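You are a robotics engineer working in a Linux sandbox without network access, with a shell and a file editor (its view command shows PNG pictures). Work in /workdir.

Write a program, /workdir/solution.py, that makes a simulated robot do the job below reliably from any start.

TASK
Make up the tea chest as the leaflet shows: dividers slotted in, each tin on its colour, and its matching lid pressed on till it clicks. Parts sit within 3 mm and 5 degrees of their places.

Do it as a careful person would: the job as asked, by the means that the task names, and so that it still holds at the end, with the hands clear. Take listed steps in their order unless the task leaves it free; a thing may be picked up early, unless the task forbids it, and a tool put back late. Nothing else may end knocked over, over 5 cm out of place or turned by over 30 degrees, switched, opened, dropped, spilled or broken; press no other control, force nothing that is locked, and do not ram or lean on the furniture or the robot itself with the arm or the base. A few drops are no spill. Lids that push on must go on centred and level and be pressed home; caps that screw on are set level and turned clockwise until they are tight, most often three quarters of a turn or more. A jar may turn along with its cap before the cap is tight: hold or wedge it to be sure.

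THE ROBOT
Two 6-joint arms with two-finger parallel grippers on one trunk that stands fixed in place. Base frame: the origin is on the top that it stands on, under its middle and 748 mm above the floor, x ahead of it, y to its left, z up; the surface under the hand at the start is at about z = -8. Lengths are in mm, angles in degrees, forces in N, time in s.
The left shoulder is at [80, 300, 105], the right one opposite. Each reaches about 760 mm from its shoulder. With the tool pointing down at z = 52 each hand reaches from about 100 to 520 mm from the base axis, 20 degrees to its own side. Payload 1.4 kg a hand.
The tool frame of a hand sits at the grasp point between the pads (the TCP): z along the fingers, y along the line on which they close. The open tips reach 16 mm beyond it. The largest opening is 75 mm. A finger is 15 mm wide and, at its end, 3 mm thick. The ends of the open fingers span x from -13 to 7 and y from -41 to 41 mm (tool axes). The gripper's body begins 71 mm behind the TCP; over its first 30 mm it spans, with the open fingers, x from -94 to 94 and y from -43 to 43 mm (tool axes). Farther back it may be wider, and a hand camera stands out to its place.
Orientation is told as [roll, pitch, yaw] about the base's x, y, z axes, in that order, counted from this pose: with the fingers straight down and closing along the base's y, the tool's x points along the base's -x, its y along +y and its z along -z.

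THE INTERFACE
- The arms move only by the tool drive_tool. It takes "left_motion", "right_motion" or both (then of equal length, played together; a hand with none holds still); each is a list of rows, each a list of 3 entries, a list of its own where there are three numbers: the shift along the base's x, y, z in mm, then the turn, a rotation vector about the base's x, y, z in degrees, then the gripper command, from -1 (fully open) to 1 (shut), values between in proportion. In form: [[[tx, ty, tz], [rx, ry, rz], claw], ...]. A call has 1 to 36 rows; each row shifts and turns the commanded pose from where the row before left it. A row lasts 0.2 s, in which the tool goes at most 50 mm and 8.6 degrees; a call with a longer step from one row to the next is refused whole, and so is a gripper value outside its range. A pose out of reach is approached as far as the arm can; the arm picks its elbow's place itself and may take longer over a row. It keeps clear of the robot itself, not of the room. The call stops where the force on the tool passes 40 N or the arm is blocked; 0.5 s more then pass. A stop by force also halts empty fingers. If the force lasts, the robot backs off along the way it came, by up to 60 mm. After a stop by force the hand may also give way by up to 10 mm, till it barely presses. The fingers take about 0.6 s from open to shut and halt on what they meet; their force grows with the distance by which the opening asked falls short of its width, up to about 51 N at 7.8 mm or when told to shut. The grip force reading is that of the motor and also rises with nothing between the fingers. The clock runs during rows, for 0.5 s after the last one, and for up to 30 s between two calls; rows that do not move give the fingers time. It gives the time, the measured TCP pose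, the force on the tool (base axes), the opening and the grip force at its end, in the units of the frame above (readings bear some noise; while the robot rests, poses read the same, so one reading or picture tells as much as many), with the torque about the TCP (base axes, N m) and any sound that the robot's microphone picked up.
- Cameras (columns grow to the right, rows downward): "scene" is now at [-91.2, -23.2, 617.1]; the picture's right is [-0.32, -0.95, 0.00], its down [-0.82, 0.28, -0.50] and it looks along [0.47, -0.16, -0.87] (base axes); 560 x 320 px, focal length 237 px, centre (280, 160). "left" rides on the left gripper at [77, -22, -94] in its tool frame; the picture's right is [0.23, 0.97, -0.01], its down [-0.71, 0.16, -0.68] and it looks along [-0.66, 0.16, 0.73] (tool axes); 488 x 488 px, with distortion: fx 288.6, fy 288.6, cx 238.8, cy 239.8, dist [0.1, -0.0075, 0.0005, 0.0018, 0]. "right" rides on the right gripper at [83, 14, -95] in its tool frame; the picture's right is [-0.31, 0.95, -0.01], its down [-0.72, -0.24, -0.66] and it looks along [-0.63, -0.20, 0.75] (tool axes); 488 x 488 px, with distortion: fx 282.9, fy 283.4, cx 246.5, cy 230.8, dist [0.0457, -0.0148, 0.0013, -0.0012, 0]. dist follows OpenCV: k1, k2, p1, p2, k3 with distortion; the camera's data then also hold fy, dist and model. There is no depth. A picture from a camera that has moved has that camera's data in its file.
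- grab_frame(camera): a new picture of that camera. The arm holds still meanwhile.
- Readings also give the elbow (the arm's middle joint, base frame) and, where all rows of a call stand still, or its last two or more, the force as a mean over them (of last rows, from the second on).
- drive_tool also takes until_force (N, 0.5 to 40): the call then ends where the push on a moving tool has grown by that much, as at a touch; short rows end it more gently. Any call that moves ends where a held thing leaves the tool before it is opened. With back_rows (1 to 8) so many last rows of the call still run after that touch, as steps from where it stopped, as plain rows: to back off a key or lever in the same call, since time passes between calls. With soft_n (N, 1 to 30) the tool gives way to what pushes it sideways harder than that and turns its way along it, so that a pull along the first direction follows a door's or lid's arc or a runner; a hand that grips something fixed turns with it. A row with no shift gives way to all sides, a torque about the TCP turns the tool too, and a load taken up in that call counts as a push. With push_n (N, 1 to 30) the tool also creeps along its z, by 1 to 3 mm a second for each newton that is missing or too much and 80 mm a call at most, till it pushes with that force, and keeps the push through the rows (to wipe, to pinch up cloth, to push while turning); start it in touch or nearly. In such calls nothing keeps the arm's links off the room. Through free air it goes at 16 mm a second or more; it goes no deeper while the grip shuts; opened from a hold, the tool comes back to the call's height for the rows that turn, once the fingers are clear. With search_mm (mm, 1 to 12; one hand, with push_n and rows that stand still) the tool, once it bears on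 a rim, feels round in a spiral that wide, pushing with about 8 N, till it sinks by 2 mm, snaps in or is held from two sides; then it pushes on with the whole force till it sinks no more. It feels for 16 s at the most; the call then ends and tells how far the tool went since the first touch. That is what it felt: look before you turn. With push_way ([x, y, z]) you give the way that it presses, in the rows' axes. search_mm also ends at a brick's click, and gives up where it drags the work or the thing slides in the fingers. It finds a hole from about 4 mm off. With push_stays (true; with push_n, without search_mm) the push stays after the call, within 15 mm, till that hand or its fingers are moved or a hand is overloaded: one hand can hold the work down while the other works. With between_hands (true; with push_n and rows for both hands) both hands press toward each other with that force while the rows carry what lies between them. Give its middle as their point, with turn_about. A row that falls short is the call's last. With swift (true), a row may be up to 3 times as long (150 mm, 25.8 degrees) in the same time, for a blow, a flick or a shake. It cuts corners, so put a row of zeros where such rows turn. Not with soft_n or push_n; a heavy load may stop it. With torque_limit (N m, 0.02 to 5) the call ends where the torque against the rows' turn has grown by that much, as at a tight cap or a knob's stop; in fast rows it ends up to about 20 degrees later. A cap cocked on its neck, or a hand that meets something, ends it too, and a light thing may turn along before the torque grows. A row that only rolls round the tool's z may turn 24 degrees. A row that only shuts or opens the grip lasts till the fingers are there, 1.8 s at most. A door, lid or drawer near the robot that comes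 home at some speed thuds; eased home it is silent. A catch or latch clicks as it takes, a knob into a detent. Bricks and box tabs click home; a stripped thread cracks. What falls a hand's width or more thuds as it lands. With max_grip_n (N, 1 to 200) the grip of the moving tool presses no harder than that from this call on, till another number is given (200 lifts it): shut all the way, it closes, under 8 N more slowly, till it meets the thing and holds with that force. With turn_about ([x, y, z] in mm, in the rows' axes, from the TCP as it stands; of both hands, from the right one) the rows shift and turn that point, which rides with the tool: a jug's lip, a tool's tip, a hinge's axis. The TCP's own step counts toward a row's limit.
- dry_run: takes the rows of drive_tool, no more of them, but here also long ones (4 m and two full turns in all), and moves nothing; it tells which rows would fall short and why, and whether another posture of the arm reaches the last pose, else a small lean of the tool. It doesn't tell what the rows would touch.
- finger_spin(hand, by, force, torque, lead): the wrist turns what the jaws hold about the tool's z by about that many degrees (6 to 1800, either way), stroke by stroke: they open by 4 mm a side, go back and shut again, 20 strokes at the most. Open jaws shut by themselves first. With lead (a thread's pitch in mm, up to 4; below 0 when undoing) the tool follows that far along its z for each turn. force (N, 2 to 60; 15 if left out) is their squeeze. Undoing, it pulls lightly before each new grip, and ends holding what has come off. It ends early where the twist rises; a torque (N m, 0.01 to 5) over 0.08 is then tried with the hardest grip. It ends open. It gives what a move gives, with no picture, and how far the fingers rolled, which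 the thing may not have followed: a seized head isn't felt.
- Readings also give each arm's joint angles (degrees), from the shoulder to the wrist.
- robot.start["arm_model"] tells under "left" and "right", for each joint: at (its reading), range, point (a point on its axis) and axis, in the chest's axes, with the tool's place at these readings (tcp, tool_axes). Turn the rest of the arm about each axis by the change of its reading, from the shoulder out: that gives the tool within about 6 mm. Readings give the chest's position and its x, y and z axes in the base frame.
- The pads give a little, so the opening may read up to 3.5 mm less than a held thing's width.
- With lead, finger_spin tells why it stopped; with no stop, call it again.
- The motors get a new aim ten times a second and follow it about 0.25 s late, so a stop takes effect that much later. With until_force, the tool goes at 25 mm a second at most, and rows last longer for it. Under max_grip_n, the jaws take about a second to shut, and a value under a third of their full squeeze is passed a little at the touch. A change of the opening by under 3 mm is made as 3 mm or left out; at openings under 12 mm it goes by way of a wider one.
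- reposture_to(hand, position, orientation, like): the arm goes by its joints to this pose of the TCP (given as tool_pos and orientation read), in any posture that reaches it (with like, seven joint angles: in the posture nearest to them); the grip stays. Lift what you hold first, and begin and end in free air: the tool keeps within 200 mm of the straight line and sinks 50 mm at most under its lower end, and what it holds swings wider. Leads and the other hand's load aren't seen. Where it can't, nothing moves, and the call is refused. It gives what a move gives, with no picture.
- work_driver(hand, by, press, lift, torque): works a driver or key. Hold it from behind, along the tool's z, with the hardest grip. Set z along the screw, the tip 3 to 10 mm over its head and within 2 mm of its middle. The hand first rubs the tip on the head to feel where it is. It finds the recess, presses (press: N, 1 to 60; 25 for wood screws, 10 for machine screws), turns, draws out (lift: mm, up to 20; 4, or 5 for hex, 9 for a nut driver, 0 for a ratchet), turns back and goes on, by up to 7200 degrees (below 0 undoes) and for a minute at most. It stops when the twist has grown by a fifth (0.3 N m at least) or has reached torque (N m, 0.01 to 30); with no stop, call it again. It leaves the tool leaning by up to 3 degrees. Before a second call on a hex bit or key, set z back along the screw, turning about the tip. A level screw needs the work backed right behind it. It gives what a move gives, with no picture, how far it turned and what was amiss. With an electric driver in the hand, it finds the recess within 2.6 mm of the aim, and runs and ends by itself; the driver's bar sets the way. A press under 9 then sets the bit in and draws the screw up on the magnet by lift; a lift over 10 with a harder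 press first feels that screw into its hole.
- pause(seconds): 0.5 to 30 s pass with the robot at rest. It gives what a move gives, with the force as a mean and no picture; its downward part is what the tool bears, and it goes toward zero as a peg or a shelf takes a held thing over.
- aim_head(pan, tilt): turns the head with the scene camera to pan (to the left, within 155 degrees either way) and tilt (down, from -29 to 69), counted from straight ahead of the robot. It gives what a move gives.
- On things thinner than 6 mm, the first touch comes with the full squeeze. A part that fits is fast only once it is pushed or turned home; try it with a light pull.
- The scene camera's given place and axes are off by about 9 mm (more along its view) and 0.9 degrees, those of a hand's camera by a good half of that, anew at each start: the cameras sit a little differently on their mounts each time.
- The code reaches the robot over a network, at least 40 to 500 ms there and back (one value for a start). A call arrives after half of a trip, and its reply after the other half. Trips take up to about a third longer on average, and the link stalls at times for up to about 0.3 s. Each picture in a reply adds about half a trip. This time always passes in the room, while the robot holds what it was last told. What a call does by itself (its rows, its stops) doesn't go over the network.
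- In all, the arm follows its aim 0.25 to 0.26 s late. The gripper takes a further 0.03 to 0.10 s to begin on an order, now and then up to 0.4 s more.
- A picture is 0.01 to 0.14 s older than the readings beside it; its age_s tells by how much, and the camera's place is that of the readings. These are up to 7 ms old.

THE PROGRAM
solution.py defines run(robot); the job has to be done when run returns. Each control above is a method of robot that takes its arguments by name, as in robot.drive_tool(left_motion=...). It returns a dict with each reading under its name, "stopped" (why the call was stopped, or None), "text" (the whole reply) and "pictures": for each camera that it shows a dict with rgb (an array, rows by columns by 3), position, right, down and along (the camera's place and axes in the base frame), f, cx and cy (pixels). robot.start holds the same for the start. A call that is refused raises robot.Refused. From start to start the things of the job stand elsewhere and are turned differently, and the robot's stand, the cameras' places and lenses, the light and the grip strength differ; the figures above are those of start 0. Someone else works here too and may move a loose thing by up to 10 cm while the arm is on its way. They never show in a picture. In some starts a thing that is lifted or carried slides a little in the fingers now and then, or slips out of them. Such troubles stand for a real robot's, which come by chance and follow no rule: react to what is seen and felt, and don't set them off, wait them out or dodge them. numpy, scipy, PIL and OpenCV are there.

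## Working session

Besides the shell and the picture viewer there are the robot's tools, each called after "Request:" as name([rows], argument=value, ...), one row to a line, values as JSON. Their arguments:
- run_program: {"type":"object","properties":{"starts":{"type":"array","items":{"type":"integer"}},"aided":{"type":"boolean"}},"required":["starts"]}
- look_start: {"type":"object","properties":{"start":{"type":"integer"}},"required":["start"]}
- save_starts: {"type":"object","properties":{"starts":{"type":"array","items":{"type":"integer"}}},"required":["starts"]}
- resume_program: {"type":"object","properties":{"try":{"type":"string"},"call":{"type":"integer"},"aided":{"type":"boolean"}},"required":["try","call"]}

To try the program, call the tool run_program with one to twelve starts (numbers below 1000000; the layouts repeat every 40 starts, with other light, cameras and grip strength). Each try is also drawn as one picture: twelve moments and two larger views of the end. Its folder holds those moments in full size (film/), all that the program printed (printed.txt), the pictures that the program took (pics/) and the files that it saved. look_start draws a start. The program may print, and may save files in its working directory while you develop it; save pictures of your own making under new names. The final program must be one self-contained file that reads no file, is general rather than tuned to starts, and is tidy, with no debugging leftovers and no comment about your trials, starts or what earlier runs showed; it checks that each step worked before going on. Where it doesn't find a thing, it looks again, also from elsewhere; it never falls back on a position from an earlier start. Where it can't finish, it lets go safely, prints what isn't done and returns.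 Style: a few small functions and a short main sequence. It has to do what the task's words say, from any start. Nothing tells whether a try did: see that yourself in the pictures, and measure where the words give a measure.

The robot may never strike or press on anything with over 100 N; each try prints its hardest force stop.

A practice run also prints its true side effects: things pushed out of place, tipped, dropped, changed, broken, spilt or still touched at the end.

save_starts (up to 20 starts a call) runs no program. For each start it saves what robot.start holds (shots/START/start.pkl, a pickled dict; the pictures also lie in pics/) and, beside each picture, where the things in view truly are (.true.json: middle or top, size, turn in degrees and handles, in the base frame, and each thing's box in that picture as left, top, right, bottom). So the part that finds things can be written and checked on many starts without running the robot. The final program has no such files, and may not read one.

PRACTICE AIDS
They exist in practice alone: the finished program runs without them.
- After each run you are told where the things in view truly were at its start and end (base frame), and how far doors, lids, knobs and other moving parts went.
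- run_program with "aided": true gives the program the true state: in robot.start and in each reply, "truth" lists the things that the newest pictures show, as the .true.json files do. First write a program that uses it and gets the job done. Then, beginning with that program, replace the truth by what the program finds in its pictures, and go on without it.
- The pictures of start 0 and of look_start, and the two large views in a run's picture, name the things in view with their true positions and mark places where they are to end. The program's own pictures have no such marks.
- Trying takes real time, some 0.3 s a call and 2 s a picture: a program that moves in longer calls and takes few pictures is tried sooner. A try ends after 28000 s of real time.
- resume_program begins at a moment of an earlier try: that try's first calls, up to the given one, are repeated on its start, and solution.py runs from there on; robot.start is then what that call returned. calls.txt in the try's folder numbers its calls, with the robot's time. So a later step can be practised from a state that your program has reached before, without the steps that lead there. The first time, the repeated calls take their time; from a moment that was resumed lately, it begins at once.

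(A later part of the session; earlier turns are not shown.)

```bash
cd /workdir/src; cat s5_arm.py s6_room.py
```

```text
from s4_find import *  #DEV


# ---------------------------------------------------------------- driving an arm

FRICTION = np.array([0.6, 1.55, 1.1, 1.0, 1.0, 0.9]) * DEGREE
STIFFNESS = np.array([80, 80, 80, 10, 10, 10]) * 1000.0


class Arm:
    """One arm. Its joints are given as they truly stand; bias and base tell how its readings differ from that.

    Friction holds a joint till its aim leads it by some angle. The leads that steady moves need and the kicks that
    short pulses need, one for each way, are learnt as the arm moves."""

    def __init__(self, robot, hand):
        self.robot, self.hand = robot, hand
        self.bias, self.base = np.zeros(6), np.eye(4)
        self.mount = undo(read_pose(robot.start, hand)) @ View(robot.start["pictures"][hand]).pose
        self.grey = np.full(3, 0.5)
        self.leads, self.kicks = np.array([-FRICTION, FRICTION]), np.array([FRICTION, FRICTION]) * 1.4
        self.claw, self.held, self.gripped, self.clicked = -1.0, None, None, False
        self.bound_for, self.dead_ends = np.eye(4), []
        self.read(robot.start)
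        self.aim = self.motors

    def read(self, reply):
        self.reply, self.opening, self.motors = reply, reply[self.hand + "_opening"], read_joints(reply, self.hand)
        self.clicked |= "click" in reply["text"] or "snap" in reply["text"]

    @property
    def q(self):
        return self.motors + self.bias

    @property
    def tool(self):
        return self.tool_at(self.q)

    @property
    def load(self):
        """The held thing in the base frame."""
        return self.held.posed(self.tool @ self.held.pose)

    @property
    def slack(self):
        """The aim at which no joint pulls against its friction."""
        return self.motors + self.leads.mean(0)

    def tool_at(self, q):
        return self.base @ forward(self.hand, q)[0]

    def joints_for(self, tool):
        return inverse(self.hand, undo(self.base) @ tool)

    def wake(self):
        """Makes the commanded pose known, since rows only tell its changes."""
        reply = self.robot.pause(seconds=0.5)
        self.aim = read_joints(reply, self.hand)
        position, orientation, joints = (reply[self.hand + name] for name in ("_tool_pos", "_orientation", "_joint angles"))
        try:
            self.read(self.robot.reposture_to(hand=self.hand, position=position, orientation=orientation, like=joints))
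        except self.robot.Refused:
            self.read(reply)

    def send(self, aims):
        """Commands the motors to the aims, one row each unless the step is too long for that."""
        aims = np.clip(aims, JOINT_LOW + DEGREE, JOINT_HIGH - DEGREE)
        poses, rows = forward(self.hand, np.vstack([self.aim, aims]))[0], []
        for step in map(offset, poses, poses[1:]):
            count = int(max(length(step[:3]) / 48, length(step[3:]) / (8.3 * DEGREE))) + 1
            rows += [[(step[:3] / count).tolist(), (step[3:] / count / DEGREE).tolist(), self.claw]] * count
        self.aim = aims[-1]
        for first in range(0, len(rows), 36):
            self.read(self.robot.drive_tool(**{self.hand + "_motion": rows[first:first + 36]}))
            if self.reply["stopped"] or "out of reach" in self.reply["text"]:
                reason = self.reply["stopped"] or "a pose was out of reach"
                self.dead_ends.append(self.bound_for)
                self.wake()
                raise Setback(reason)

    def follow(self, path, learn=0.7):
        """Moves along the joint path, each joint led against its friction, and leaves the joints slack at its end."""
        path = np.clip(np.vstack([self.q, path]) - self.bias, JOINT_LOW + 2.5 * DEGREE, JOINT_HIGH - 2.5 * DEGREE)
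        ways = np.sign(np.diff(path, axis=0)) * (np.ptp(path, axis=0) > 0.12 * DEGREE)
        aims = path[1:] + self.leads.mean(0) + ways * np.ptp(self.leads, axis=0) / 2
        self.send([*aims, aims[-1], aims[-1], path[-1] + self.leads.mean(0)])
        missed = np.clip(path[-1] - self.motors, -0.5 * DEGREE, 0.5 * DEGREE)
        self.leads = np.clip(self.leads + learn * missed * [ways[-1] < 0, ways[-1] > 0],
                             [-2 * FRICTION, -0.2 * FRICTION], [0.2 * FRICTION, 2 * FRICTION])

    def glide(self, waypoints, step=22.0, learn=0.5):
        """Moves through the joint waypoints with a soft start and end; step is the mean length of a row."""
        knots = np.vstack([self.q, waypoints])
        marks = np.r_[0, np.cumsum(length(np.diff(knots, axis=0) * [400, 300, 200, 160, 200, 130]) + 1e-6)]
        shares = np.linspace(0, np.pi, int(marks[-1] / step + np.sqrt(marks[-1]) / 4) + 2)[1:]
        path = [np.interp((1 - np.cos(shares)) / 2 * marks[-1], marks, joint) for joint in knots.T]
        self.follow(np.transpose(path), learn)

    def slide(self, tool, learn=0.6):
        """Moves the tool slowly along a straight line."""
        start, twist = self.tool, offset(self.tool, tool)
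        self.glide([self.joints_for(nudged(start, share * twist)) for share in (0.25, 0.5, 0.75, 1.0)], 9.0, learn)

    def sink(self, depth):
        """Lowers the tool this far, or till it rests on something. Only the shoulder turns; friction holds the rest."""
        shoulder = np.eye(6)[1]
        angle = -depth / jacobian(self.hand, self.q, self.tool[:3, 3])[2, 1]
        goal, lead = self.motors[1] + angle, np.ptp(self.leads[:, 1]) / 2
        self.send(self.slack + np.outer(lead + np.linspace(0, angle, int(abs(depth) / 3) + 2), shoulder))
        for _ in range(5):
            if goal - self.motors[1] > 0.12 * DEGREE:
                self.send([self.aim + shoulder * np.clip(goal - self.motors[1], 0.25 * DEGREE, 0.45 * DEGREE)] * 2)
        self.send(np.linspace(self.aim, self.slack, 3)[1:])

    def pulse(self, turns):
        """Turns joints by fractions of a degree: a short kick moves them less than a steady lead would."""
        before, slack, ways = self.motors, self.slack, np.array([turns < 0, turns > 0])
        self.send([slack + np.sign(turns) * (self.kicks * ways).sum(0) + turns * [2, 1.2, 1.2, 1.7, 1.9, 1.9], slack + turns])
        short = (turns - self.motors + before) * np.sign(turns)
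        self.kicks = np.clip(self.kicks + 0.9 * short * ways, 0.5 * FRICTION, 2.6 * FRICTION)

    def settle(self, tool, across=0.8, height=2.0, yaw=1.0, point=np.zeros(3)):
        """Brings a point of the tool to its place in the given pose, to within so many mm and degrees."""
        joints, ways = [1, 3, 4, 5], [0, 1, 2, 5]
        for attempt in range(14):
            here = self.tool @ frame(point)
            twist = offset(here, tool @ frame(point))
            if attempt < 3 and (length(twist[:3]) > 4.5 or length(twist[3:5]) > 1.2 * DEGREE):
                self.slide(tool)
                continue
            turns = np.linalg.solve(jacobian(self.hand, self.q, here[:3, 3])[np.ix_(ways, joints)], twist[ways])
            turns *= np.abs(turns) > [height / 400, across / 260, across / 190, yaw * DEGREE]
            if not turns.any():
                return
            self.pulse(np.clip(turns, -DEGREE, DEGREE) @ np.eye(6)[joints])

    def press(self, force, point):
        """Bears straight down on what lies just under this point of the tool, then eases off."""
        lever = jacobian(self.hand, self.q, move(self.tool, point))[2]
        touching = self.slack + np.eye(6)[1] * (np.ptp(self.leads[:, 1]) / 2 - 4.0 / lever[1])
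        ramp = np.r_[0, 0, np.linspace(0, 1, int(force / 4) + 2), 1, 1]
        self.send(touching - np.outer(ramp, force * lever / STIFFNESS))
        self.send(np.linspace(self.aim, self.slack, 4)[1:])

    def set_jaws(self, opening):
        self.claw = float(np.clip(1 - 2 * opening / 76, -1, 1))
        self.send([self.aim] * 2)

    def look(self, past_fingers=True):
        view = View(self.robot.grab_frame(camera=self.hand)["pictures"][self.hand])
        view.pose, view.grey = self.tool @ self.mount, self.grey
        if past_fingers:
            view.mask_own_hand(self.tool, self.opening)
        return view

    def would_show(self, cameras, points, reach, steepness, margin=4):
        """For each camera pose, which of the points would show beside the fingers, near and from steeply enough above."""
        view = View(self.robot.start["pictures"][self.hand])
        view.pose = np.eye(4)
        view.mask_own_hand(undo(self.mount), self.opening)
        view.usable = cv2.erode(view.usable, np.ones((2 * margin + 1,) * 2), borderValue=0)
        ways = points - cameras[:, None, :3, 3]
        return view.shows(ways @ cameras[:, :3, :3]) & (length(ways) < reach) & (unit(ways)[..., 2] < -steepness)

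    def measure_mount(self, view):
        """Where the camera sits on the hand, by the open fingers in its picture, and how well they matched."""
        doubt = doubt_of(7, 0.3, self.tool[:3, 3] - view.eye)
        found, share = fit(view, lambda pose: carried(pose, finger_edges(self.opening)), self.tool, doubt, 8)
        return undo(found) @ view.pose, share


def joint_margin(q):
    return np.minimum(q - JOINT_LOW, JOINT_HIGH - q).min(-1)


def ball_gap(tools, balls, solids, far):
    """The least gap between the solids and balls that ride on the tool, for each of its poses."""
    centres = balls[:, :3] @ np.swapaxes(tools[..., :3, :3], -1, -2) + tools[..., None, :3, 3]
    return np.minimum((distance(centres, solids, far + balls[:, 3].max()) - balls[:, 3]).min(-1), far)


def body_gap(arm, q, opening, solids, far=30.0):
    """The least gap that the arm, short of its fingers, keeps from the solids and its camera from its upper arm."""
    (centres, radii), tools = link_balls(arm.hand, q), arm.tool_at(q)
    links = (distance(centres[..., 4:, :], solids, far + radii.max()) - radii[4:]).min(-1)
    own = (length(centres[..., :7, :] - (tools @ arm.mount)[..., None, :3, 3]) - radii[:7]).min(-1) - 20
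    return np.minimum(np.minimum(links, own), ball_gap(tools, hand_balls(opening, arm.mount[:3, 3]), solids, far))


def keep_out_gap(arm, q, opening):
    """The gap between the hand and the room that it may not enter: round the pole, the feet and the parked arm."""
    idle = -SIDE[arm.hand]
    solids = [drum(85, -30, 600)]
    solids += [drum(95, 110, 500, *([60, 300 * idle] + reach * rz(idle * PARKING_SWING)[:2, 0])) for reach in (60, 140, 220)]
    for x, y, _ in map(arm_base, SIDE):
        solids += [block((x - 52, y - 122, -30), (x + 52, y + 122, 48)), drum(70, -30, 150, x, y)]
    balls = np.vstack([finger_balls(opening), hand_balls(opening, arm.mount[:3, 3]) - [0, 0, 0, 5]])
    return ball_gap(forward(arm.hand, q - arm.bias)[0], balls, solids, 30.0)


def arm_gap(arm, q, solids, far=30.0):
    """The least gap between the solids and the whole arm with what it holds."""
    balls = finger_balls(arm.opening)
    if arm.held:
        balls = np.vstack([balls, np.pad(arm.held.cloud()[::2], ((0, 0), (0, 1)))])
    return np.minimum(ball_gap(arm.tool_at(q), balls, solids, far), body_gap(arm, q, arm.opening, solids, far))
from s5_arm import *  #DEV


# ---------------------------------------------------------------- the workplace

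class Seat:
    """A place in the chest, and the part that fills it once it is in."""

    def __init__(self, kind, position, yaw=0.0, colour=None, below=None):
        self.kind, self.position, self.yaw, self.colour, self.below = kind, position, yaw, colour, below
        self.name = f"{COLOURS[colour]} {kind}" if kind in ROUND else f"{kind} divider"
        self.thing, self.outlook, self.done, self.clicked = None, None, False, False

    def goal(self, chest):
        return Thing(self.kind, frame(chest.at(self.position), chest.pose[:3, :3] @ rz(self.yaw)))


def leaflet_steps(colours):
    """The seats in the leaflet's order: dividers, then tins, then lids, the back row before the front row."""
    dividers = [Seat("long", (0, 0, 0), np.pi / 2)]
    dividers += [Seat("short", (0, y, 0), below=dividers[0]) for y in (-PITCH, 0, PITCH)]
    tins = [Seat("tin", (*cell, 0), colour=colour) for cell, colour in zip(CELLS, colours)]
    return dividers + tins + [Seat("lid", (*tin.position[:2], LID_SEAT), colour=tin.colour, below=tin) for tin in tins]


class Bench:
    """The two arms and what is known of the things before them."""

    def __init__(self, robot):
        self.arms = [Arm(robot, hand) for hand in SIDE]
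        self.busy, self.loose, self.seats = None, [], []
        Thing.scale = 1.0
        view = View(robot.start["pictures"]["scene"])
        self.chest = find_chest(view)
        ray = self.chest.pose[:3, 3] - view.eye
        Thing.scale = (10.0 - view.eye[2]) / ray[2]
        self.chest.pose = frame(view.eye + Thing.scale * ray, rz(rotvec(self.chest.pose[:3, :3])[2]))
        self.places = on_ground(self.chest, lattice(np.arange(-440, 270, 30), np.arange(-600, 601, 30))) + 15 * UP
        self.places = self.places[distance(self.places, fixtures(self.chest)) > 10]
        self.in_chest = distance(self.places, self.chest.solids([CHEST_HULL])) < 10
        self.interest = ~self.in_chest / (1 + length((self.chest.local(self.places)[:, :2] + [50, 0]) / [230, 500]) ** 6)

    def empty_seats(self):
        return [seat for seat in self.seats if not seat.thing]

    def lose(self, thing):
        """Forgets where the thing was, and makes the places round there worth another look."""
        self.loose = [other for other in self.loose if other is not thing]
        self.interest += thing.sure * (0.01 + 1 / (1 + length((self.places - thing.middle)[:, :2] / 120) ** 6))

    def parts(self, but=None):
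        return [thing for thing in self.loose + [seat.thing for seat in self.seats] if thing and thing is not but]

    def obstacles(self, but=None):
        board = np.array([[BOARD_X - BOARD_HALF[0], -BOARD_HALF[1], -99], [BOARD_X + BOARD_HALF[0], BOARD_HALF[1], BOARD]])
        racks = [block((x - 10, y - 9, BOARD), (x + 10, y + 9, BOARD + 13)) for x, y in RACK_FEET]
        ground = self.chest.solids([block((-900, -900, -99), (900, 900, TABLE)), block(*board)])
        return ground, self.chest.solids(racks) + fixtures(self.chest) + solids_of([self.chest] + self.parts(but))

    def skyline(self):
        """Solids that hold everything that may stand on the table."""
        return fixtures(self.chest) + self.chest.solids([block((-900, -900, -99), (900, 900, 62))])

    def travel(self, arm, goal):
        """Takes the arm to the goal joints through free air."""
        def hoisted(q, rise, pull):
            tool = arm.tool_at(q)
            inward = unit((arm_base(arm.hand) - tool[:3, 3]) * [1, 1, 0])
            lifted = frame(max(self.chest.pose[2, 3] + rise - tool[2, 3], 0) * UP + pull * inward) @ tool
            return np.clip(arm.joints_for(lifted), JOINT_LOW + 5 * DEGREE, JOINT_HIGH - 5 * DEGREE)
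        routes, gaps = [], []
        for pull, rise in itertools.product((0, 50, -60, 110), (105, 140, 170, 200)):
            routes.append([hoisted(q, rise, pull) for q in (arm.q, goal)])
            gaps.append(arm_gap(arm, np.linspace(*routes[-1], 16), self.skyline()).min())
< truncated lines 281-310 >
...es and those of its finished dividers."""
        rigid = [self.chest] + [seat.thing for seat in self.seats if seat.done and seat.kind in DIVIDER_HALF]
        edges = [thing.edges(view.eye, solids_of(other for other in [self.chest] + self.parts() if other is not thing) + list(screens))
                 for thing in rigid]
        edges = carried(undo(self.chest.pose), np.vstack(edges[:1] + [some[::3] for some in edges[1:]]))
        doubt = doubt_of(shift, degrees, self.chest.pose[:3, 3] - view.eye)
        return Thing("chest", *fit(view, lambda pose: carried(pose, edges), self.chest.pose, doubt, rounds))


# ---------------------------------------------------------------- calibrating

def chest_outlooks(bench, arm, count=7):
    """Postures, as unlike each other as may be, in which the hand's camera sees the chest."""
    q, cameras = bench.outlooks(arm)
    shown = arm.would_show(cameras, bench.chest.at(lattice([-55, 0, 55], np.linspace(-115, 115, 7), [10])), 400, 0.5).mean(1)
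    q = q[shown >= min(0.85, np.sort(shown)[-25])]
    chosen = [q[length(q - q.mean(0)).argmax()]]
    while len(chosen) < count:
        chosen.append(q[length((q[:, None] - chosen) * [2, 1.5, 1, 1, 1, 0.7]).min(1).argmax()])
    return sorted(chosen, key=lambda joints: joints[5])


def adjust(bench, sightings):
    """The least-squares fit of the chest's pose, the kit's scale and the arms' errors to sightings of the chest."""
    per_arm = np.r_[np.array([0.3, 0.3, 0.3, 3, 2, 2.5, 0.5, 0.5, 0.5]) * DEGREE, 8, 6, 3, 0.3 * DEGREE, 0.3 * DEGREE]
    spread = np.r_[30, 30, 30, 3 * DEGREE, 0.04, per_arm, per_arm]
    chest, scale, mounts = bench.chest.pose, Thing.scale, [arm.mount for arm in bench.arms]

    def misfit(state):
        values = state * spread
        bench.chest.pose, Thing.scale = nudged(chest, np.r_[values[:3], 0, 0, values[3]]), scale + values[4]
        for arm, mount, own in zip(bench.arms, mounts, values[5:].reshape(2, -1)):
            arm.bias, arm.mount = own[:6], frame(axes=turn(own[6:9])) @ mount
            arm.base = nudged(frame(arm_base(arm.hand)), np.r_[own[9:], 0]) @ frame(-arm_base(arm.hand))
        errors = [offset(bench.chest.pose, arm.tool_at(motors + arm.bias) @ arm.mount @ frame(place * Thing.scale, axes))
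                  for arm, motors, place, axes in sightings]
        return np.r_[state, np.ravel(errors / np.repeat([0.7, 0.2 * DEGREE], 3))]
    return misfit(least_squares(misfit, np.zeros(len(spread)), loss="soft_l1", f_scale=2.0, max_nfev=25).x)


def calibrate(bench):
    """Looks at the chest in several postures of each arm; works out the arms' errors, the kit's size and its colours."""
    shots = []
    for arm in bench.arms:
        bench.use(arm)
        mounts = []
        for q in chest_outlooks(bench, arm):
            bench.travel(arm, q)
            view = arm.look(past_fingers=False)
            mounts.append(arm.measure_mount(view))
            shots.append((arm, arm.motors, view))
        best = max(share for _, share in mounts)
        arm.mount = nudged(arm.mount, np.median([offset(arm.mount, mount) for mount, share in mounts if share > best - 0.1], 0))
    for shift, degrees in ((9, 2), (3, 0.7)):
        sightings, seen = [], []
        for arm, motors, view in shots:
            view.pose = arm.tool_at(motors + arm.bias) @ arm.mount
            view.mask_own_hand(arm.tool_at(motors + arm.bias), arm.opening)
            chest = bench.sight_chest(view, shift, degrees, rounds=8)
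            if chest.score > 0.68:
                pose = undo(view.pose) @ chest.pose
                sightings.append((arm, motors, pose[:3, 3] / Thing.scale, pose[:3, :3]))
                seen.append((arm, view, chest))
        if min(sum(arm is which for which, _, _ in seen) for arm in bench.arms) < 2:
            raise Setback("the chest was not found")
        adjust(bench, sightings)
    for arm in bench.arms:
        arm.grey = np.median([board_grey(view, chest) for which, view, chest in seen if which is arm], 0)
    bench.seats = leaflet_steps(dot_colours(seen))


def dot_colours(seen):
    """The colour that is marked on the floor of each cell."""
    misfits = np.zeros((len(DOTS), len(COLOURS)))
    for (arm, view, chest), (cell, dot) in itertools.product(seen, enumerate(DOTS)):
        view.grey, points = arm.grey, chest.at(ring(dot, 7.0, 12)[:, :3])
        if (view.shows(points) & ~hidden(view.eye, points + UP, chest.solids())).all():
            misfits[cell] += colour_misfits(view, points)
    return linear_sum_assignment(misfits)[1]


# ---------------------------------------------------------------- taking stock

# For each kind, standing and on its side: the score from which a match is believed, and its start over rival matches.
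LEAST_SCORE = {"long": (0.68, 0.6), "short": (0.65, 0.62), "tin": (0.58, 0.6), "lid": (0.64, 0.75)}
HEAD_START = {"long": (0.25, 0.15), "short": (0.1, 0.05), "tin": (0.2, 0.15), "lid": (0.0, -0.12)}


def stock(bench):
    """The loose part for each empty seat, as far as it has been found."""
    seats, things = bench.empty_seats(), [thing for thing in bench.loose if thing.sure]
    misfits = np.full((len(seats), len(things) + len(seats)), 4.5)
    for (row, seat), (column, thing) in itertools.product(enumerate(seats), enumerate(things)):
        way = length(thing.middle - bench.chest.at(seat.position))
        wrong = thing.misfits[seat.colour] if seat.kind in ROUND else (way / 630) ** 2
        misfits[row, column] = wrong + 2 * (1 - thing.score) if thing.kind == seat.kind else 9.0
    return {seats[row]: things[column] for row, column in zip(*linear_sum_assignment(misfits)) if column < len(things)}


def rank(thing):
    return thing.score + HEAD_START[thing.kind][thing.on_side] + 0.3 * thing.sure


def clash(one, other):
    """Whether the two would take up the same room."""
    return any(distance(a.middle, b.solids()) < 10 or distance(a.cloud(), b.solids()).min() < -5 for a, b in ((one, other), (other, one)))


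def alike(one, other):
    return one.kind == other.kind and length(one.middle - other.middle) < 9 and one.pose[:3, 2] @ other.pose[:3, 2] > 0.9


def refit(bench, view, thing, shift=3.0):
    """The loose thing where this picture shows it."""
    screens = solids_of([bench.chest] + [other for other in bench.parts() if other.sure and length(other.middle - thing.middle) > 30])
    may_lean = abs(board_margin(bench.chest.local(thing.middle))) < 45 or abs(np.sin(2 * lean(thing.pose))) > 0.1
    found = resting_fit(view, thing, shift, screens, may_lean)
    read_colour(view, found, screens)
    return found


def appraise(bench, finder, guess):
    """The refitted guess, scored by both its fine edges and its rough outline."""
    guesses = both_ways_round(finder.view, guess) if guess.kind == "tin" and guess.on_side else [guess]
    if not guesses:
        return Thing(guess.kind, guess.pose)
    thing = max((refit(bench, finder.view, guess) for guess in guesses), key=rank)
    thing.sure = well_seen(finder.view, thing) or guess.sure
    thing.score = (thing.score + finder.outline_scores(thing.kind, thing.middle[None], thing.pose[:3, :3])[0]) / 2
    return thing


def believable(finder, thing):
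    if thing.kind in DIVIDER_HALF and (finder.material(thing.kind, thing.middle[None], thing.pose[:3, :3]) < 0.88
                                       or runs_on(finder.view, thing)):
        return False
    if thing.kind == "tin" and thing.on_side and paint_match(finder.view, thing) < 1.3:
        return False
    return thing.score > LEAST_SCORE[thing.kind][thing.on_side]


def scan(bench, view, reach=480.0):
    """Brings the list of loose parts up to date with a picture."""
    chest = bench.chest
    view = view.without(fixtures(chest) + chest.solids([CHEST_HULL]) + solids_of(seat.thing for seat in bench.seats if seat.thing))
    ground = on_ground(chest, lattice(np.arange(-460, 290, 4), np.arange(-620, 621, 4)))
    ground = ground[(length(ground - view.eye) < reach) & (unit(ground - view.eye)[:, 2] < -0.42)]
    finder, confirmed, kinds = Finder(view), [], sorted({seat.kind for seat in bench.empty_seats()})
    bench.loose = [thing for thing in bench.loose if thing.sure or thing.kind in kinds]
    for old in list(bench.loose):
        screened = hidden(view.eye, old.cloud(), solids_of(other for other in bench.parts(old) if other.sure)).mean()
        if well_seen(view, old) and length(ground - old.middle).min() < 32 and screened < 0.1:
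            new = appraise(bench, finder, old)
            if believable(finder, new) or (old.sure and new.score > LEAST_SCORE[new.kind][new.on_side] - 0.08):
                old.pose, old.readings, old.score, old.sure = new.pose, new.readings, (old.score + new.score) / 2, True
                confirmed.append(old)
            else:
                bench.lose(old)
    guesses = [guess for kind in kinds for guess in finder.guesses(kind, ground, ways_to_rest(kind), 14 if kind in ROUND else 5)
               if view.shows(guess.cloud()).mean() > 0.55 and not any(old.score > 0.75 and clash(guess, old) for old in confirmed)]
    fresh = [thing for thing in (appraise(bench, finder, guess) for guess in guesses)
             if believable(finder, thing) and not any(old.sure and alike(old, thing) for old in bench.loose)]
    kept, claimed = [], np.zeros(view.usable.shape, bool)
    for thing in sorted(bench.loose + fresh, key=rank, reverse=True):
        pixels = view.hull(thing.cloud()) * view.usable > 0
        if not any(clash(thing, other) for other in kept) and (thing not in fresh or claimed[pixels].mean() < 0.35):
            kept.append(thing)
            claimed |= pixels
    bench.loose = kept


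def bedded(bench, thing, eye):
    """The thing moved along the line of sight till it rests on what is under it, and how ill it fits there."""
    near = [bench.chest] + [other for other in bench.parts(thing) if length(other.middle - thing.middle) < 160]
    solids, cloud = sum(bench.obstacles(thing), []), np.vstack([other.cloud() for other in near])
    options = []
    for way in np.arange(-20, 20.1, 0.5):
        moved = thing.posed(frame(way * unit(thing.middle - eye)) @ thing.pose)
        gap = min(distance(moved.cloud(), solids).min(), distance(cloud, moved.solids()).min())
        options.append((moved, np.hypot(gap / 1.2, way / 6)))
    return min(options, key=lambda option: option[1])


def in_sight(view, thing):
    return view.shows(thing.cloud()).mean() > 0.65 and length(view.eye - thing.middle) < 480


def strays(bench, view, kind):
    """Matches for a round part that has fallen into the chest, or close to that or the leaflet, and may lean any way."""
    chest, others = bench.chest, solids_of(thing for thing in bench.parts() if thing.sure and thing.kind in ROUND)
    around = on_ground(chest, lattice(np.arange(-110, 140, 4), np.arange(-240, 241, 4)))
    ground = np.vstack([around[distance(around, chest.solids([CHEST_HULL])) > 12],
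                        chest.at(lattice(np.arange(-64, 65, 4), np.arange(-120, 121, 4), [5, 30, 55]))])
    middles, screens = ground + HEIGHT[kind] / 2 * UP, solids_of([chest] + bench.parts())
    free = (distance(middles, others) > HEIGHT[kind] / 4) & ~hidden(view.eye, middles, others) & (length(ground - view.eye) < 420)
    seated = [seat.goal(chest) for seat in bench.empty_seats() if seat.kind == kind]
    for guess in seated + Finder(view).guesses(kind, ground[free], ways_to_lean(kind), 16):
        for way in [guess] + (both_ways_round(view, guess) if kind == "tin" else []):
            doubt = np.c_[doubt_of(2, 6, way.pose[:3, 3] - way.middle), np.r_[10 * unit(way.middle - view.eye), 0, 0, 0]]
            stray = way.fitted(view, doubt, screens, 2)
            if stray.score > 0.4 and in_sight(view, stray):
                stray = bedded(bench, stray, view.eye)[0].fitted(view, 0.4 * doubt, screens, 2)
                stray, misfit = bedded(bench, stray, view.eye)
                stray.misfit = misfit  #DEV
                if stray.score > 0.5 and misfit < 2.2 and in_sight(view, stray):
                    yield stray


def cross_checked(bench, stray, views):
    """The stray with its score and colour in all the views that show it, and where they show it on average."""
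    screens, doubt = solids_of([bench.chest] + bench.parts()), doubt_of(1.5, 2, stray.pose[:3, 3] - stray.middle)
    views = [view for view in views if in_sight(view, stray)]
    fits = [stray.fitted(view, doubt, screens, 1) for view in views]
    for view in views:
        read_colour(view, stray, screens)
    stray.all = [f.score for f in fits]  #DEV
    stray.pose = nudged(stray.pose, np.mean([offset(stray.pose, found.pose) for found in fits], 0))
    stray.score, stray.sure = np.mean([found.score for found in fits]), len(fits) > 1
    return stray


def take_stock(bench, looks):
    """Looks over the table, the likeliest places first, till a part is known for every empty seat; gives the views."""
    outlooks, tried, views = {}, [], []
    for _ in range(looks):
        found = stock(bench)
        wanted = {seat.kind for seat in bench.empty_seats() if seat not in found}
        if not wanted:
            break
        glimpses = [thing for thing in bench.loose if not thing.sure and thing.kind in wanted and thing not in tried][:1]
        tried, choices = tried + glimpses, []
        for arm in bench.arms:
            if arm not in outlooks:
                arm.set_jaws(12.0)
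                q, cameras = bench.outlooks(arm)
                outlooks[arm] = q, cameras, arm.would_show(cameras, bench.places, 420, 0.6, 25)
            q, cameras, shown = outlooks[arm]
            gain = shown @ bench.interest * (1.0 if arm is bench.busy else 0.4)
            for glimpse in glimpses:
                gain *= 1 + 3 * telling(glimpse, cameras[:, :3, 3]) * arm.would_show(cameras, glimpse.cloud()[::6], 400, 0.55, 10).all(1)
            choices.append((gain.max(), arm, q[gain.argmax()], shown[gain.argmax()]))
        _, arm, q, shown = max(choices, key=lambda choice: choice[0])
        bench.use(arm)
        bench.travel(arm, q)
        bench.interest[shown] *= 0.2
        views.append(arm.look())
        scan(bench, views[-1])
    return views


def search(bench, seat):
    """Looks for a missing part: on the table, then in and round the chest."""
    bench.interest += 0.3 * bench.in_chest
    views = take_stock(bench, 8)
    if seat.kind in ROUND and seat not in stock(bench):
        bench.loose = list(stock(bench).values())
        found = [cross_checked(bench, stray, views) for view in views for stray in strays(bench, view, seat.kind)]
        merits = [stray.sure * stray.score - 0.04 * min(stray.misfits[seat.colour], 4) for stray in found]
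        if max(merits, default=0) > 0.54:
            bench.loose.append(found[np.argmax(merits)])
            bench.loose[-1].readings = np.r_[12.0 * (np.arange(len(COLOURS)) != seat.colour), 3]
```

```bash
cd /workdir/src; cat s3_parts.py s7_plan.py dbg.py; cat ../tools/evs.sh ../tools/ev.sh
```

```text
from s2_vis import *  #DEV


# ---------------------------------------------------------------- the kit
# Sizes are nominal; Thing.scale holds the measured size of this kit. The chest's frame lies in the middle of its
# floor, x to the back and y to the left. A part's frame lies in the middle of its foot, x along a divider.

PITCH, INNER_X, INNER_Y, WALL, RIM = 57.0, 54.9, 111.9, 7.05, 31.8
BOARD, TABLE, BOARD_X, BOARD_HALF = -6.0, -16.2, -54.0, (156.0, 368.0)
DIVIDER_HALF, DIVIDER_HEIGHT, DIVIDER_THICK = {"long": 110.6, "short": 53.6}, 37.8, 4.7
TIN_RADIUS, TIN_BODY, TIN_HEIGHT, NECK_RADIUS, MOUTH_RADIUS = 21.1, 47.4, 56.6, 19.9, 18.6
LID_RADIUS, LID_HEIGHT, LID_SEAT = 21.3, 12.4, 47.9
CELLS = [(x * PITCH, y * PITCH) for x in (0.5, -0.5) for y in (-1.5, -0.5, 0.5, 1.5)]
DOTS = [np.array([x + 5.12, y, 0.0]) for x, y in CELLS]
CHEST_HULL = block((-INNER_X - WALL, -INNER_Y - WALL, BOARD), (INNER_X + WALL, INNER_Y + WALL, RIM))
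RACK_FEET = [(-111, side * 79) for side in (1, -1)] + [(-159, y + side * 31) for y in (-138, 0, 138) for side in (1, -1)]


def chest_shape():
    outer_x, outer_y = INNER_X + WALL, INNER_Y + WALL
    solids = [block((-INNER_X, -INNER_Y, BOARD), (INNER_X, INNER_Y, 0))]
    edges = [oblong(INNER_X, INNER_Y, 0, sign=-1), oblong(INNER_X, INNER_Y, RIM), oblong(outer_x, outer_y, RIM),
             oblong(outer_x, outer_y, BOARD, 6.0, sign=1)]
    edges += [ring(dot, 12.18, 24) for dot in DOTS]
    for side in (1, -1):
        solids += [block((side * INNER_X, -outer_y, BOARD), (side * outer_x, outer_y, RIM)),
                   block((-outer_x, side * INNER_Y, BOARD), (outer_x, side * outer_y, RIM)),
                   block((-6.8, side * (INNER_Y - 4.8), 0), (6.8, side * (INNER_Y + 1), RIM + 0.2))]
        solids += [block((side * (INNER_X - 4.8), y - 6.8, 0), (side * (INNER_X + 1), y + 6.8, RIM + 0.2))
                   for y in (-PITCH, 0, PITCH)]
        edges += [line((side * outer_x, y, BOARD), (side * outer_x, y, RIM)) for y in (outer_y, -outer_y)]
    return solids, np.vstack(edges)


def divider_shape(kind):
    end, top, half = DIVIDER_HALF[kind], DIVIDER_HEIGHT, DIVIDER_THICK / 2
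    notch = [(-4.3, 0), (-2.8, 4), (-2.8, top / 2), (2.8, top / 2), (2.8, 4), (4.3, 0)]
    cuts, cut_side = ((-PITCH, 0, PITCH), top) if kind == "long" else ((0,), 0.0)
    face = [(-end, top), (-end, 0)] + [(cut + x, z) for cut in cuts for x, z in notch] + [(end, 0), (end, top)]
    face = [(x, abs(cut_side - z)) for x, z in face]
    edges = [loop([(x, y, z) for x, z in face]) for y in (half, -half)]
    corners = [(x, np.clip(z, 1.1, top - 0.4)) for x, z in face if abs(x) == end or z == top]
    edges += [line((x, -half, z), (x, half, z), 1.0) for x, z in corners]
    limits = [-end] + [cut + side * 2.8 for cut in cuts for side in (-1, 1)] + [end]
    solids = [block((a, -half, 0), (b, half, top)) for a, b in zip(limits[::2], limits[1::2])]
    return solids + [block((-end, -half, top - cut_side), (end, half, top / 2))], np.vstack(edges)


def tin_shape():
    edges = [ring(0 * UP, TIN_RADIUS), ring(LID_SEAT * UP, NECK_RADIUS + 0.3), ring(TIN_HEIGHT * UP, MOUTH_RADIUS, 80, 1)]
    return [drum(TIN_RADIUS, 0, TIN_BODY), drum(NECK_RADIUS, 0, TIN_HEIGHT)], np.vstack(edges)


def lid_shape():
    return [drum(LID_RADIUS, 0, LID_HEIGHT)], np.vstack([ring(z * UP, LID_RADIUS, 72) for z in (0, LID_HEIGHT)])


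SHAPES = {"chest": chest_shape(), "long": divider_shape("long"), "short": divider_shape("short"),
          "tin": tin_shape(), "lid": lid_shape()}
ROUND = {"tin": (TIN_RADIUS, 0, TIN_BODY), "lid": (LID_RADIUS, 0, LID_HEIGHT)}
HEIGHT = {"chest": RIM, "long": DIVIDER_HEIGHT, "short": DIVIDER_HEIGHT, "tin": TIN_HEIGHT, "lid": LID_HEIGHT}


class Thing:
    """The chest or one of its parts, with its pose in the base frame."""
    scale = 1.0

    def __init__(self, kind, pose, score=0.0):
        self.kind, self.pose, self.score = kind, pose, score
        self.readings, self.sure, self.snug = np.full(9, 1e-3), False, False

    @property
    def misfits(self):
        """How badly it matches each colour: readings holds their weighted sums and the sum of the weights."""
        return self.readings[:-1] / self.readings[-1]

    @property
    def height(self):
        return HEIGHT[self.kind] * self.scale

    @property
    def width(self):
        return (2 * ROUND[self.kind][0] if self.kind in ROUND else DIVIDER_THICK) * self.scale

    @property
    def on_side(self):
        return bool(abs(self.pose[2, 2]) < 0.55)

    @property
    def middle(self):
        return move(self.pose, UP * self.height / 2)

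    def at(self, points):
        return move(self.pose, np.multiply(points, self.scale))

    def local(self, points):
        return move(undo(self.pose), points) / self.scale

    def solids(self, shape=None):
        return [(is_round, self.pose @ frame(pose[:3, 3] * self.scale, pose[:3, :3]), half * self.scale)
                for is_round, pose, half in shape or SHAPES[self.kind][0]]

    def cloud(self):
        return self.at(SHAPES[self.kind][1][::3, :3])

    def edges(self, eye, screens=()):
        """The edge samples that show from the eye, past the thing itself and the screening solids.

        From close by, a divider's short edges count several times. A lid that is snug on its tin shows no lower edge."""
        solids, edges = SHAPES[self.kind]
        local_eye = self.local(eye)
        if self.kind in DIVIDER_HALF and length(local_eye) < 240:
            edges = np.repeat(edges, np.where(edges[:, 4] > 0.9, 5, 1), 0)
        if self.kind in ROUND:
            edges = np.vstack([edges[edges[:, 2] >= self.snug], flanks(local_eye, *ROUND[self.kind])])
        if self.kind == "tin" and local_eye[2] < TIN_HEIGHT + 0.2 * length(local_eye):
            edges = np.vstack([edges, ring(TIN_HEIGHT * UP, NECK_RADIUS), flanks(local_eye, NECK_RADIUS, TIN_BODY, TIN_HEIGHT)])
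        edges = edges[~hidden(local_eye, edges[:, :3], solids, -0.1)]
        edges = carried(self.pose, np.c_[edges[:, :3] * self.scale, edges[:, 3:]])
        return edges[~hidden(eye, edges[:, :3], screens, 0.3)]

    def posed(self, pose):
        twin = copy.copy(self)
        twin.pose = pose
        return twin

    def fitted(self, view, doubt, screens=(), rounds=3):
        """A copy of the thing where the picture shows it, scored by the share of its edges that were found."""
        pose, share = fit(view, lambda guess: self.posed(guess).edges(view.eye, screens), self.pose, doubt, rounds)
        found = self.posed(pose)
        found.score = share
        return found


def solids_of(things):
    return [solid for thing in things for solid in thing.solids()]
from s6_room import *  #DEV


# ---------------------------------------------------------------- choosing grips

PAD, TIP_CORNERS = np.array([-1.0, 0.0, 9.0]), np.array([[-4.9, 0, 16], [FINGER_FRONT, 0, 16]])
FINGERTIP = TIP_CORNERS.mean(0)
TIP_HEIGHT = {"long": 21.0, "short": 21.0, "tin": 40.0, "lid": 1.2}
TILTS = np.array([-55, -45, -35, -25, -15, -7, 0, 6, 12, 17, 22, 27, 32, 38, 45, 52, 58]) * DEGREE
GRIP_PLACES = {"long": (0, 28.5, -28.5), "short": (-22, 32), "tin": (0,), "lid": (0,)}
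REGRIP_COST, NO_WAY = 2.5, 1e3


def grips(kind):
    """Tool poses in the part's frame, tilted about the line on which the fingers close. Round parts go any way up."""
    pads = [frame(Thing.scale * np.array([place, 0, TIP_HEIGHT[kind]]) + ((TIP_CORNERS - PAD) @ ry(tilt))[:, 2].max() * UP, ry(-tilt))
            for place in GRIP_PLACES[kind] for tilt in TILTS]
    if kind in ROUND:
        top = HEIGHT[kind] * Thing.scale * UP
        pads += [frame(top, rx(np.pi)) @ pad for pad in pads]
        pads += [frame(top / 2, ry(tilt * DEGREE)) for tilt in (-120, -105, -90, -75, 75, 90, 105, 120)]
    return np.array(pads) @ frame(axes=DOWN) @ frame(-PAD)


def spins(kind, count=24):
    """The turns about its own z that leave a part as it is."""
    count = count if kind in ROUND else 2
    return frame(axes=rz(np.arange(count) * 2 * np.pi / count))


def backed_off(tools, way):
    """The tool drawn back, halfway between straight up and along its fingers."""
    return frame(way * unit(UP - tools[..., :3, 2])) @ tools


def pose_costs(arm, tools, width, obstacles):
    """How awkward it is to take up or set down a thing this wide with the tool in each of the poses."""
    ground, solids = obstacles
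    q = arm.joints_for(np.array([tools, raised(tools, 22), raised(tools, 60), backed_off(tools, 50)]))
    q[1:, ..., 2] = np.maximum(q[1:, ..., 2], JOINT_LOW[2])
    margin = joint_margin(q - arm.bias) / DEGREE
    margin = np.minimum(margin[0], margin[1:].min(0) + 4)
    slant = np.arccos(np.clip(-tools[..., 2, 2], -1, 1)) / DEGREE
    costs, possible = np.full(margin.shape, NO_WAY), (margin > 3) & (slant < 64)
    if possible.any():
        q, fingers = q[:, possible], finger_balls(width + 9)
        beside = ball_gap(arm.tool_at(q), fingers, solids, 8.0).min(0)
        below = ball_gap(tools[possible], fingers, ground, 8.0)
        body = body_gap(arm, q, width + 9, ground + solids).min(0)
        body = np.minimum(body, 8 + keep_out_gap(arm, q, width + 9).min(0))
        costs[possible] = ((slant[possible] / 24) ** 2 + (6 / margin[possible]) ** 2 + (15 * DEGREE / q[0, :, 2]) ** 2
                           + ((8 - beside) / 7) ** 4 + (np.maximum(22 - body, 0) / 13) ** 3 + 0.1 * q[0, :, 5] ** 2
                           + NO_WAY * ((beside < -3) | (below < -3.5) | (body < 1)))
    for dead_end in arm.dead_ends:
        costs += 6 * np.exp(-(((tools - dead_end) / [0.7, 0.7, 0.7, 45]) ** 2).sum((-2, -1)))
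    return costs


def grip_costs(bench, thing, obstacles):
    """For each arm and each grip, the cost at the best spin of the thing."""
    tools = thing.pose @ spins(thing.kind) @ grips(thing.kind)[:, None]
    return np.array([pose_costs(arm, tools, thing.width, obstacles).min(1) for arm in bench.arms])


def best_spin(arm, thing, grip, obstacles, like=None):
    """The tool's pose in the thing's frame for this grip, spun the handiest way or much like a given pose."""
    options = spins(thing.kind, 72) @ grip
    costs = pose_costs(arm, thing.pose @ options, thing.width, obstacles)
    if costs.min() >= NO_WAY:
        raise Setback("there is no room for the hand")
    if like is not None:
        costs += 3 * length((thing.pose @ options - like)[:, :3, 1])
    arm.bound_for = thing.pose @ options[costs.argmin()]
    return options[costs.argmin()]


def free_spots(bench, kind, solids, count=8):
    """Level places with room for a part: first those that both arms reach well, then those handy for either."""
    local = lattice(np.arange(-330, 100, 12), np.arange(-520, 521, 12))
    room = DIVIDER_HALF.get(kind, 30.0)
    spots = on_ground(bench.chest, local[np.abs(board_margin(local)) > 34])
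    gaps = distance(spots + 8 * UP, solids)
    spots, gaps = spots[gaps > min(room + 8, 42)], gaps[gaps > min(room + 8, 42)]
    reaches = np.array([length((spots - arm_base(hand))[:, :2]) for hand in SIDE])
    chosen = []
    for awkward in itertools.islice(itertools.cycle([reaches.max(0), np.abs(reaches[0] - 300), reaches.max(0), np.abs(reaches[1] - 300)]), count):
        taken = sum(1e3 * (length(spots - spot) < 60) for spot in chosen)
        chosen.append(spots[np.argmin(awkward - 2 * np.minimum(gaps, 70) + taken)])
    return chosen


def stopovers(bench, thing, solids):
    """Batches of poses in which the thing could be set down for a new grip: standing, then on its side."""
    spots = free_spots(bench, thing.kind, solids)
    yaws = bench.chest.pose[:3, :3] @ rz(np.arange(8) * np.pi / 4)
    standing = [thing.posed(frame(spot, yaw)) for spot in spots for yaw in yaws[:1 if thing.kind in ROUND else 4]]
    yield [stop for stop in standing if distance(stop.cloud(), solids).min() > 8]
    if thing.kind in ROUND:
        yield [thing.posed(frame(spot + thing.width / 2 * UP, yaw @ rx(np.pi / 2)) @ frame(-thing.height / 2 * UP))
               for spot in spots[:4] for yaw in yaws]


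def resting_place(bench, arm):
    """The handiest free place for what the arm holds."""
    obstacles, options = bench.obstacles(), spins(arm.held.kind) @ undo(arm.held.pose)
    return min(itertools.chain(*stopovers(bench, arm.held, obstacles[1])),
               key=lambda place: pose_costs(arm, place.pose @ options, place.width, obstacles).min() + 9 * place.on_side)


def plan(bench, thing, seat):
    """The first leg of the cheapest way to the seat: the arm, the grip, and the stopover if one is needed."""
    obstacles = bench.obstacles(thing)
    places = [seat.goal(bench.chest), thing]
    costs = [grip_costs(bench, place, obstacles) for place in places]
    costs[0] = 1.5 * costs[0] + NO_WAY * (grips(thing.kind)[:, 0, 2] > np.sin(40 * DEGREE))
    for batch in itertools.chain([[]], stopovers(bench, thing, obstacles[1])):
        places += batch
        costs += [grip_costs(bench, place, obstacles) for place in batch]
        legs = np.array(costs)[:, None] + np.array(costs) + REGRIP_COST
        onward = np.r_[0.0, np.full(len(places) - 1, np.inf)]
        for _ in range(3):
            onward = np.minimum(onward, (legs.min((2, 3)) + onward).min(1))
        if onward[1] < min(costs[0].min() + costs[1].min() + REGRIP_COST * (2 + 2 * bool(batch)), NO_WAY):
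            break
    if onward[1] >= NO_WAY:
        raise Setback("no grip leads to the seat")
    onward[1] = np.inf
    stop, arm, grip = np.unravel_index(np.argmin(legs[1] + onward[:, None, None]), legs[1].shape)
    return bench.arms[arm], grips(thing.kind)[grip], places[stop] if stop else None
from s8_job import *  #DEV
import pickle,time,traceback
np.set_printoptions(precision=2,suppress=True,linewidth=220)
LIMIT=[3300,30];SB=[];LOG=[];NP=[0];CLK=[0]
_f=None
def say(*a):
    global _f
    if _f is None: _f=open('dbg.txt','w')
    print(f'[{CLK[0]:.0f}s p{NP[0]}]',*a,file=_f,flush=True)
class Spy:
    def __init__(s,r): s._r=r;s.start=r.start;s.Refused=r.Refused;s.n=0
    def __getattr__(s,k):
        def f(**kw):
            r=getattr(s._r,k)(**kw);s.n+=1
            if CLK[0]-s.start.get('clock',0)>LIMIT[0] or len(SB)>LIMIT[1]: raise TimeoutError
            if k=='grab_frame':
                NP[0]+=1
                if 'truth' in r: LOG.append(('truth',r['truth'],NP[0]))
            else:
                CLK[0]=r.get('clock',CLK[0])
                n=[x for x in r['text'].split('\n') if x and not x.startswith(('left_','right_','chest','head','clock','left joints','right joints','stops so'))]
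                if n: say('call',s.n,k,n)
            return r
        return f
def wrap(cls,name):
    def deco(g):
        f=getattr(cls,name) if cls else globals()[name]
        h=lambda *a,**k:g(f,*a,**k)
        setattr(cls,name,h) if cls else globals().__setitem__(name,h)
        return g
    return deco
@wrap(Arm,'send')
def _send(f,s,aims,**k):
    m=s.motors
    try: return f(s,aims,**k)
    finally: LOG.append(('send',s.hand,m,np.array(aims),s.motors,s.opening,s.reply[s.hand+'_contact_force']))
BENCH=[None]
def nm(t): return (COLOURS[t.misfits.argmin()]+' ' if t.kind in ROUND else '')+t.kind
def tw(o): return np.r_[o[:3],o[3:]/DEGREE].round(1)
def ds(t): return f'{nm(t)} {t.middle.round()} ln{lean(t.pose)/DEGREE:.0f} s{t.score:.2f}'+(f' m{t.misfits.min():.1f}' if t.misfits.min()>1 else '')
@wrap(Arm,'look')
def _look(f,s,**k):
    v=f(s,**k);v.n=NP[0];v.pose0=v.pose;LOG.append(('look',NP[0],s.hand,dict(pose=v.pose,q=s.q,motors=s.motors,tool=s.tool,opening=s.opening,grey=s.grey,scale=Thing.scale,mount=s.mount,chest=BENCH[0].chest.pose,parts=[(t.kind,t.pose,t.score,t.misfits) for t in BENCH[0].parts()],nloose=len(BENCH[0].loose),held=s.held and (s.held.kind,s.held.pose),seats=[(x.thing and x.thing.pose,x.done) for x in BENCH[0].seats])));return v
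@wrap(Thing,'fitted')
def _fitted(f,s,v,*a,**k):
    r=f(s,v,*a,**k);W=getattr(v,'pose0',v.pose)@undo(v.pose);LOG.append(('fit',getattr(v,'n',0),s.kind,W@s.pose,W@r.pose,r.score))
    if VERB[0]: say('   fit',s.kind,f'{r.score:.2f}',tw(offset(s.pose,r.pose)))
    return r
VERB=[0]
@wrap(Bench,'sight_chest')
def _sc(f,s,v,*a,**k):
    r=f(s,v,*a,**k);LOG.append(('fit',getattr(v,'n',0),'chest',s.chest.pose,r.pose,r.score))
    if VERB[0]: say('   fit chest',f'{r.score:.2f}',tw(offset(s.chest.pose,r.pose)))
    return r
@wrap(None,'adjust')
def _adj(f,s,si):
    r=f(s,si);say('calib scale',round(Thing.scale,4),s.chest.pose[:3,3],len(si),'rms',np.sqrt((r[-6*len(si):].reshape(-1,6)**2).mean(0))*[.7,.7,.7,.2,.2,.2],*[a.bias/DEGREE for a in s.arms])
@wrap(Bench,'__init__')
def _in(f,s,r):
    BENCH[0]=s;f(s,r)
    if 'truth' in r.start: r.aim_head(pan=150,tilt=-20);r.grab_frame(camera='scene')
@wrap(None,'scan')
def _scan(f,b,view,*a):
    v=VERB[0];VERB[0]=0;o=list(b.loose);n=len(LOG);r=f(b,view,*a);del LOG[n:];VERB[0]=v;say('scan',b.busy.hand,len(b.loose),len(stock(b)),'+',[ds(t) for t in b.loose if t not in o and t.sure],'-',[ds(t) for t in o if t not in b.loose and t.sure]);LOG.append(('scan',NP[0],[(t.kind,t.pose,t.score,t.misfits) for t in b.loose]));return r
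@wrap(None,'take_stock')
def _ts(f,b,*a):
    r=f(b,*a);say('STOCK',[ds(t) for t in b.loose],'MISSING',[s.name for s in b.seats if not s.thing and s not in stock(b)]);VERB[0]=1;return r
@wrap(None,'plan')
def _plan(f,b,t,seat,*a):
    t0=time.process_time();r=f(b,t,seat,*a);g=r[1];say('PLAN',seat.name,ds(t),r[0].hand,'tilt',round(np.arctan2(g[0,2],-g[2,2])/DEGREE),'x',round(move(g,PAD)[0]),'via',r[2] and ds(r[2]),f'{time.process_time()-t0:.1f}s');return r
@wrap(Arm,'settle')
def _settle(f,s,tool,*a):
    n=s.robot.n;f(s,tool,*a);p=frame(a[3]) if len(a)>3 else np.eye(4);say('  settle',s.robot.n-n,tw(offset(s.tool@p,tool@p)))
def moved(name):
    @wrap(Arm,name)
    def _m(f,s,*a):
        T=s.tool;f(s,*a);say('  '+name,np.round(a[0],1),tw(offset(T,s.tool)),'open',s.opening,*(['F',LOG[-2][-1]] if name=='press' else []))
for n_ in('sink','press','set_jaws'): moved(n_)
@wrap(None,'height_over')
def _ho(f,arm,tool):
    r=f(arm,tool);say('  over',tw(offset(tool@arm.held.pose,arm.tool@arm.held.pose)));return r
@wrap(None,'inspect')
def _pi(f,b,seat):
    e=f(b,seat);say('INSPECT',seat.name,e@b.chest.pose[:3,:3],f'ln{lean(seat.thing.pose)/DEGREE:.1f} s{seat.thing.score:.2f}','clicked'*seat.clicked,'calls',b.busy.robot.n);LOG.append(('inspect',NP[0],seat.name,np.array(seat.position)*Thing.scale,e@b.chest.pose[:3,:3]));return e
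@wrap(Setback,'__init__')
def _sb(f,s,*a): f(s,*a);say('SETBACK',*a);SB.append(a[0])
_run=run
def run(robot):
    t=time.time();c=time.process_time();r=Spy(robot)
    try: _run(r)
    except Exception as e: print([f'{x.name}:{x.lineno}' for x in traceback.extract_tb(e.__traceback__) if x.name[0] not in '_<'],repr(e))
    finally:
        pickle.dump(LOG,open('log.pkl','wb'));print(f'calls {r.n} pics {NP[0]} real {time.time()-t:.0f} cpu {time.process_time()-c:.0f} clock {CLK[0]} setbacks {len(SB)}')
@wrap(None,'search')
def _search(f,b,seat):
    v=VERB[0];VERB[0]=0;o=list(b.loose);CC.clear();f(b,seat);VERB[0]=v
    if CC: say('STRAYS',seat.name,*[f'| {b.chest.local(t.middle).round()} ln{lean(t.pose)/DEGREE:.0f} s{t.score:.2f} n{int(t.sure)} c{t.misfits[seat.colour]:.1f}' for t in [t for i,t in enumerate(sorted(CC,key=lambda t:-t.score)) if not any(alike(t,u) for u in sorted(CC,key=lambda t:-t.score)[:i])][:3]])
CC=[]
@wrap(None,'cross_checked')
def _cc(f,*a):
    VERB[0]=0;n=len(LOG);r=f(*a);del LOG[n:];CC.append(r);return r
@wrap(None,'strays')
def _st(f,*a):
    VERB[0]=0;n=len(LOG);r=list(f(*a));del LOG[n:];return r
@wrap(None,'draw_near')
def _dn(f,b,a,t): say('PLAN draw',ds(t));f(b,a,t)
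def loud(name):
    @wrap(None,name)
    def _l(f,*a):
        try: return f(*a)
        except (ValueError,IndexError) as e: say('SETBACK ERROR',[f'{x.name}:{x.lineno}' for x in traceback.extract_tb(e.__traceback__) if x.name[0] not in '_<'],repr(e));raise
for n_ in('fetch','inspect','mend','recover','calibrate','take_stock'): loud(n_)
#!/bin/bash
# short events
/workdir/tools/ev.sh $1 $2 $3 "PLAN|INSPECT|SETBACK|STRAYS" | sed -E 's/PLAN (\w+ \w+) \1/PLAN \1/; s/ x 0//; s/(via) \w+ \w+ (\[[^]]*\] ln[0-9]+).*/\1 \2/; s/INSPECT/I/; s/SETBACK/SB/; s/([0-9]\.[0-9])[0-9]( |\])/\1\2/g; s/(STRAYS[^|]*\|[^|]*)\|.*/\1/; s/ \((right|left) hand\): the//' | cut -c1-100 | uniq
#!/bin/bash
# ev.sh RUN_START from to [all]  : events between pictures
f=/workdir/runs/${1/_/_start}/dbg.txt
if [ -z "$4" ]; then P="PLAN|INSPECT|SETBACK|heard|stopped"; else P="$4"; fi
awk -v a=$2 -v b=$3 '{n=$2;gsub(/[p\]]/,"",n); if(n+0>=a&&n+0<=b)print}' $f | grep -E "$P" | sed -E 's/ calls.*//; s/^\[[0-9]+s /[/; s/ +/ /g; s/\. / /g; s/\.\]/]/g; s/ via None.*//; s/\(the readings.*//' | cut -c1-140 | uniq
```

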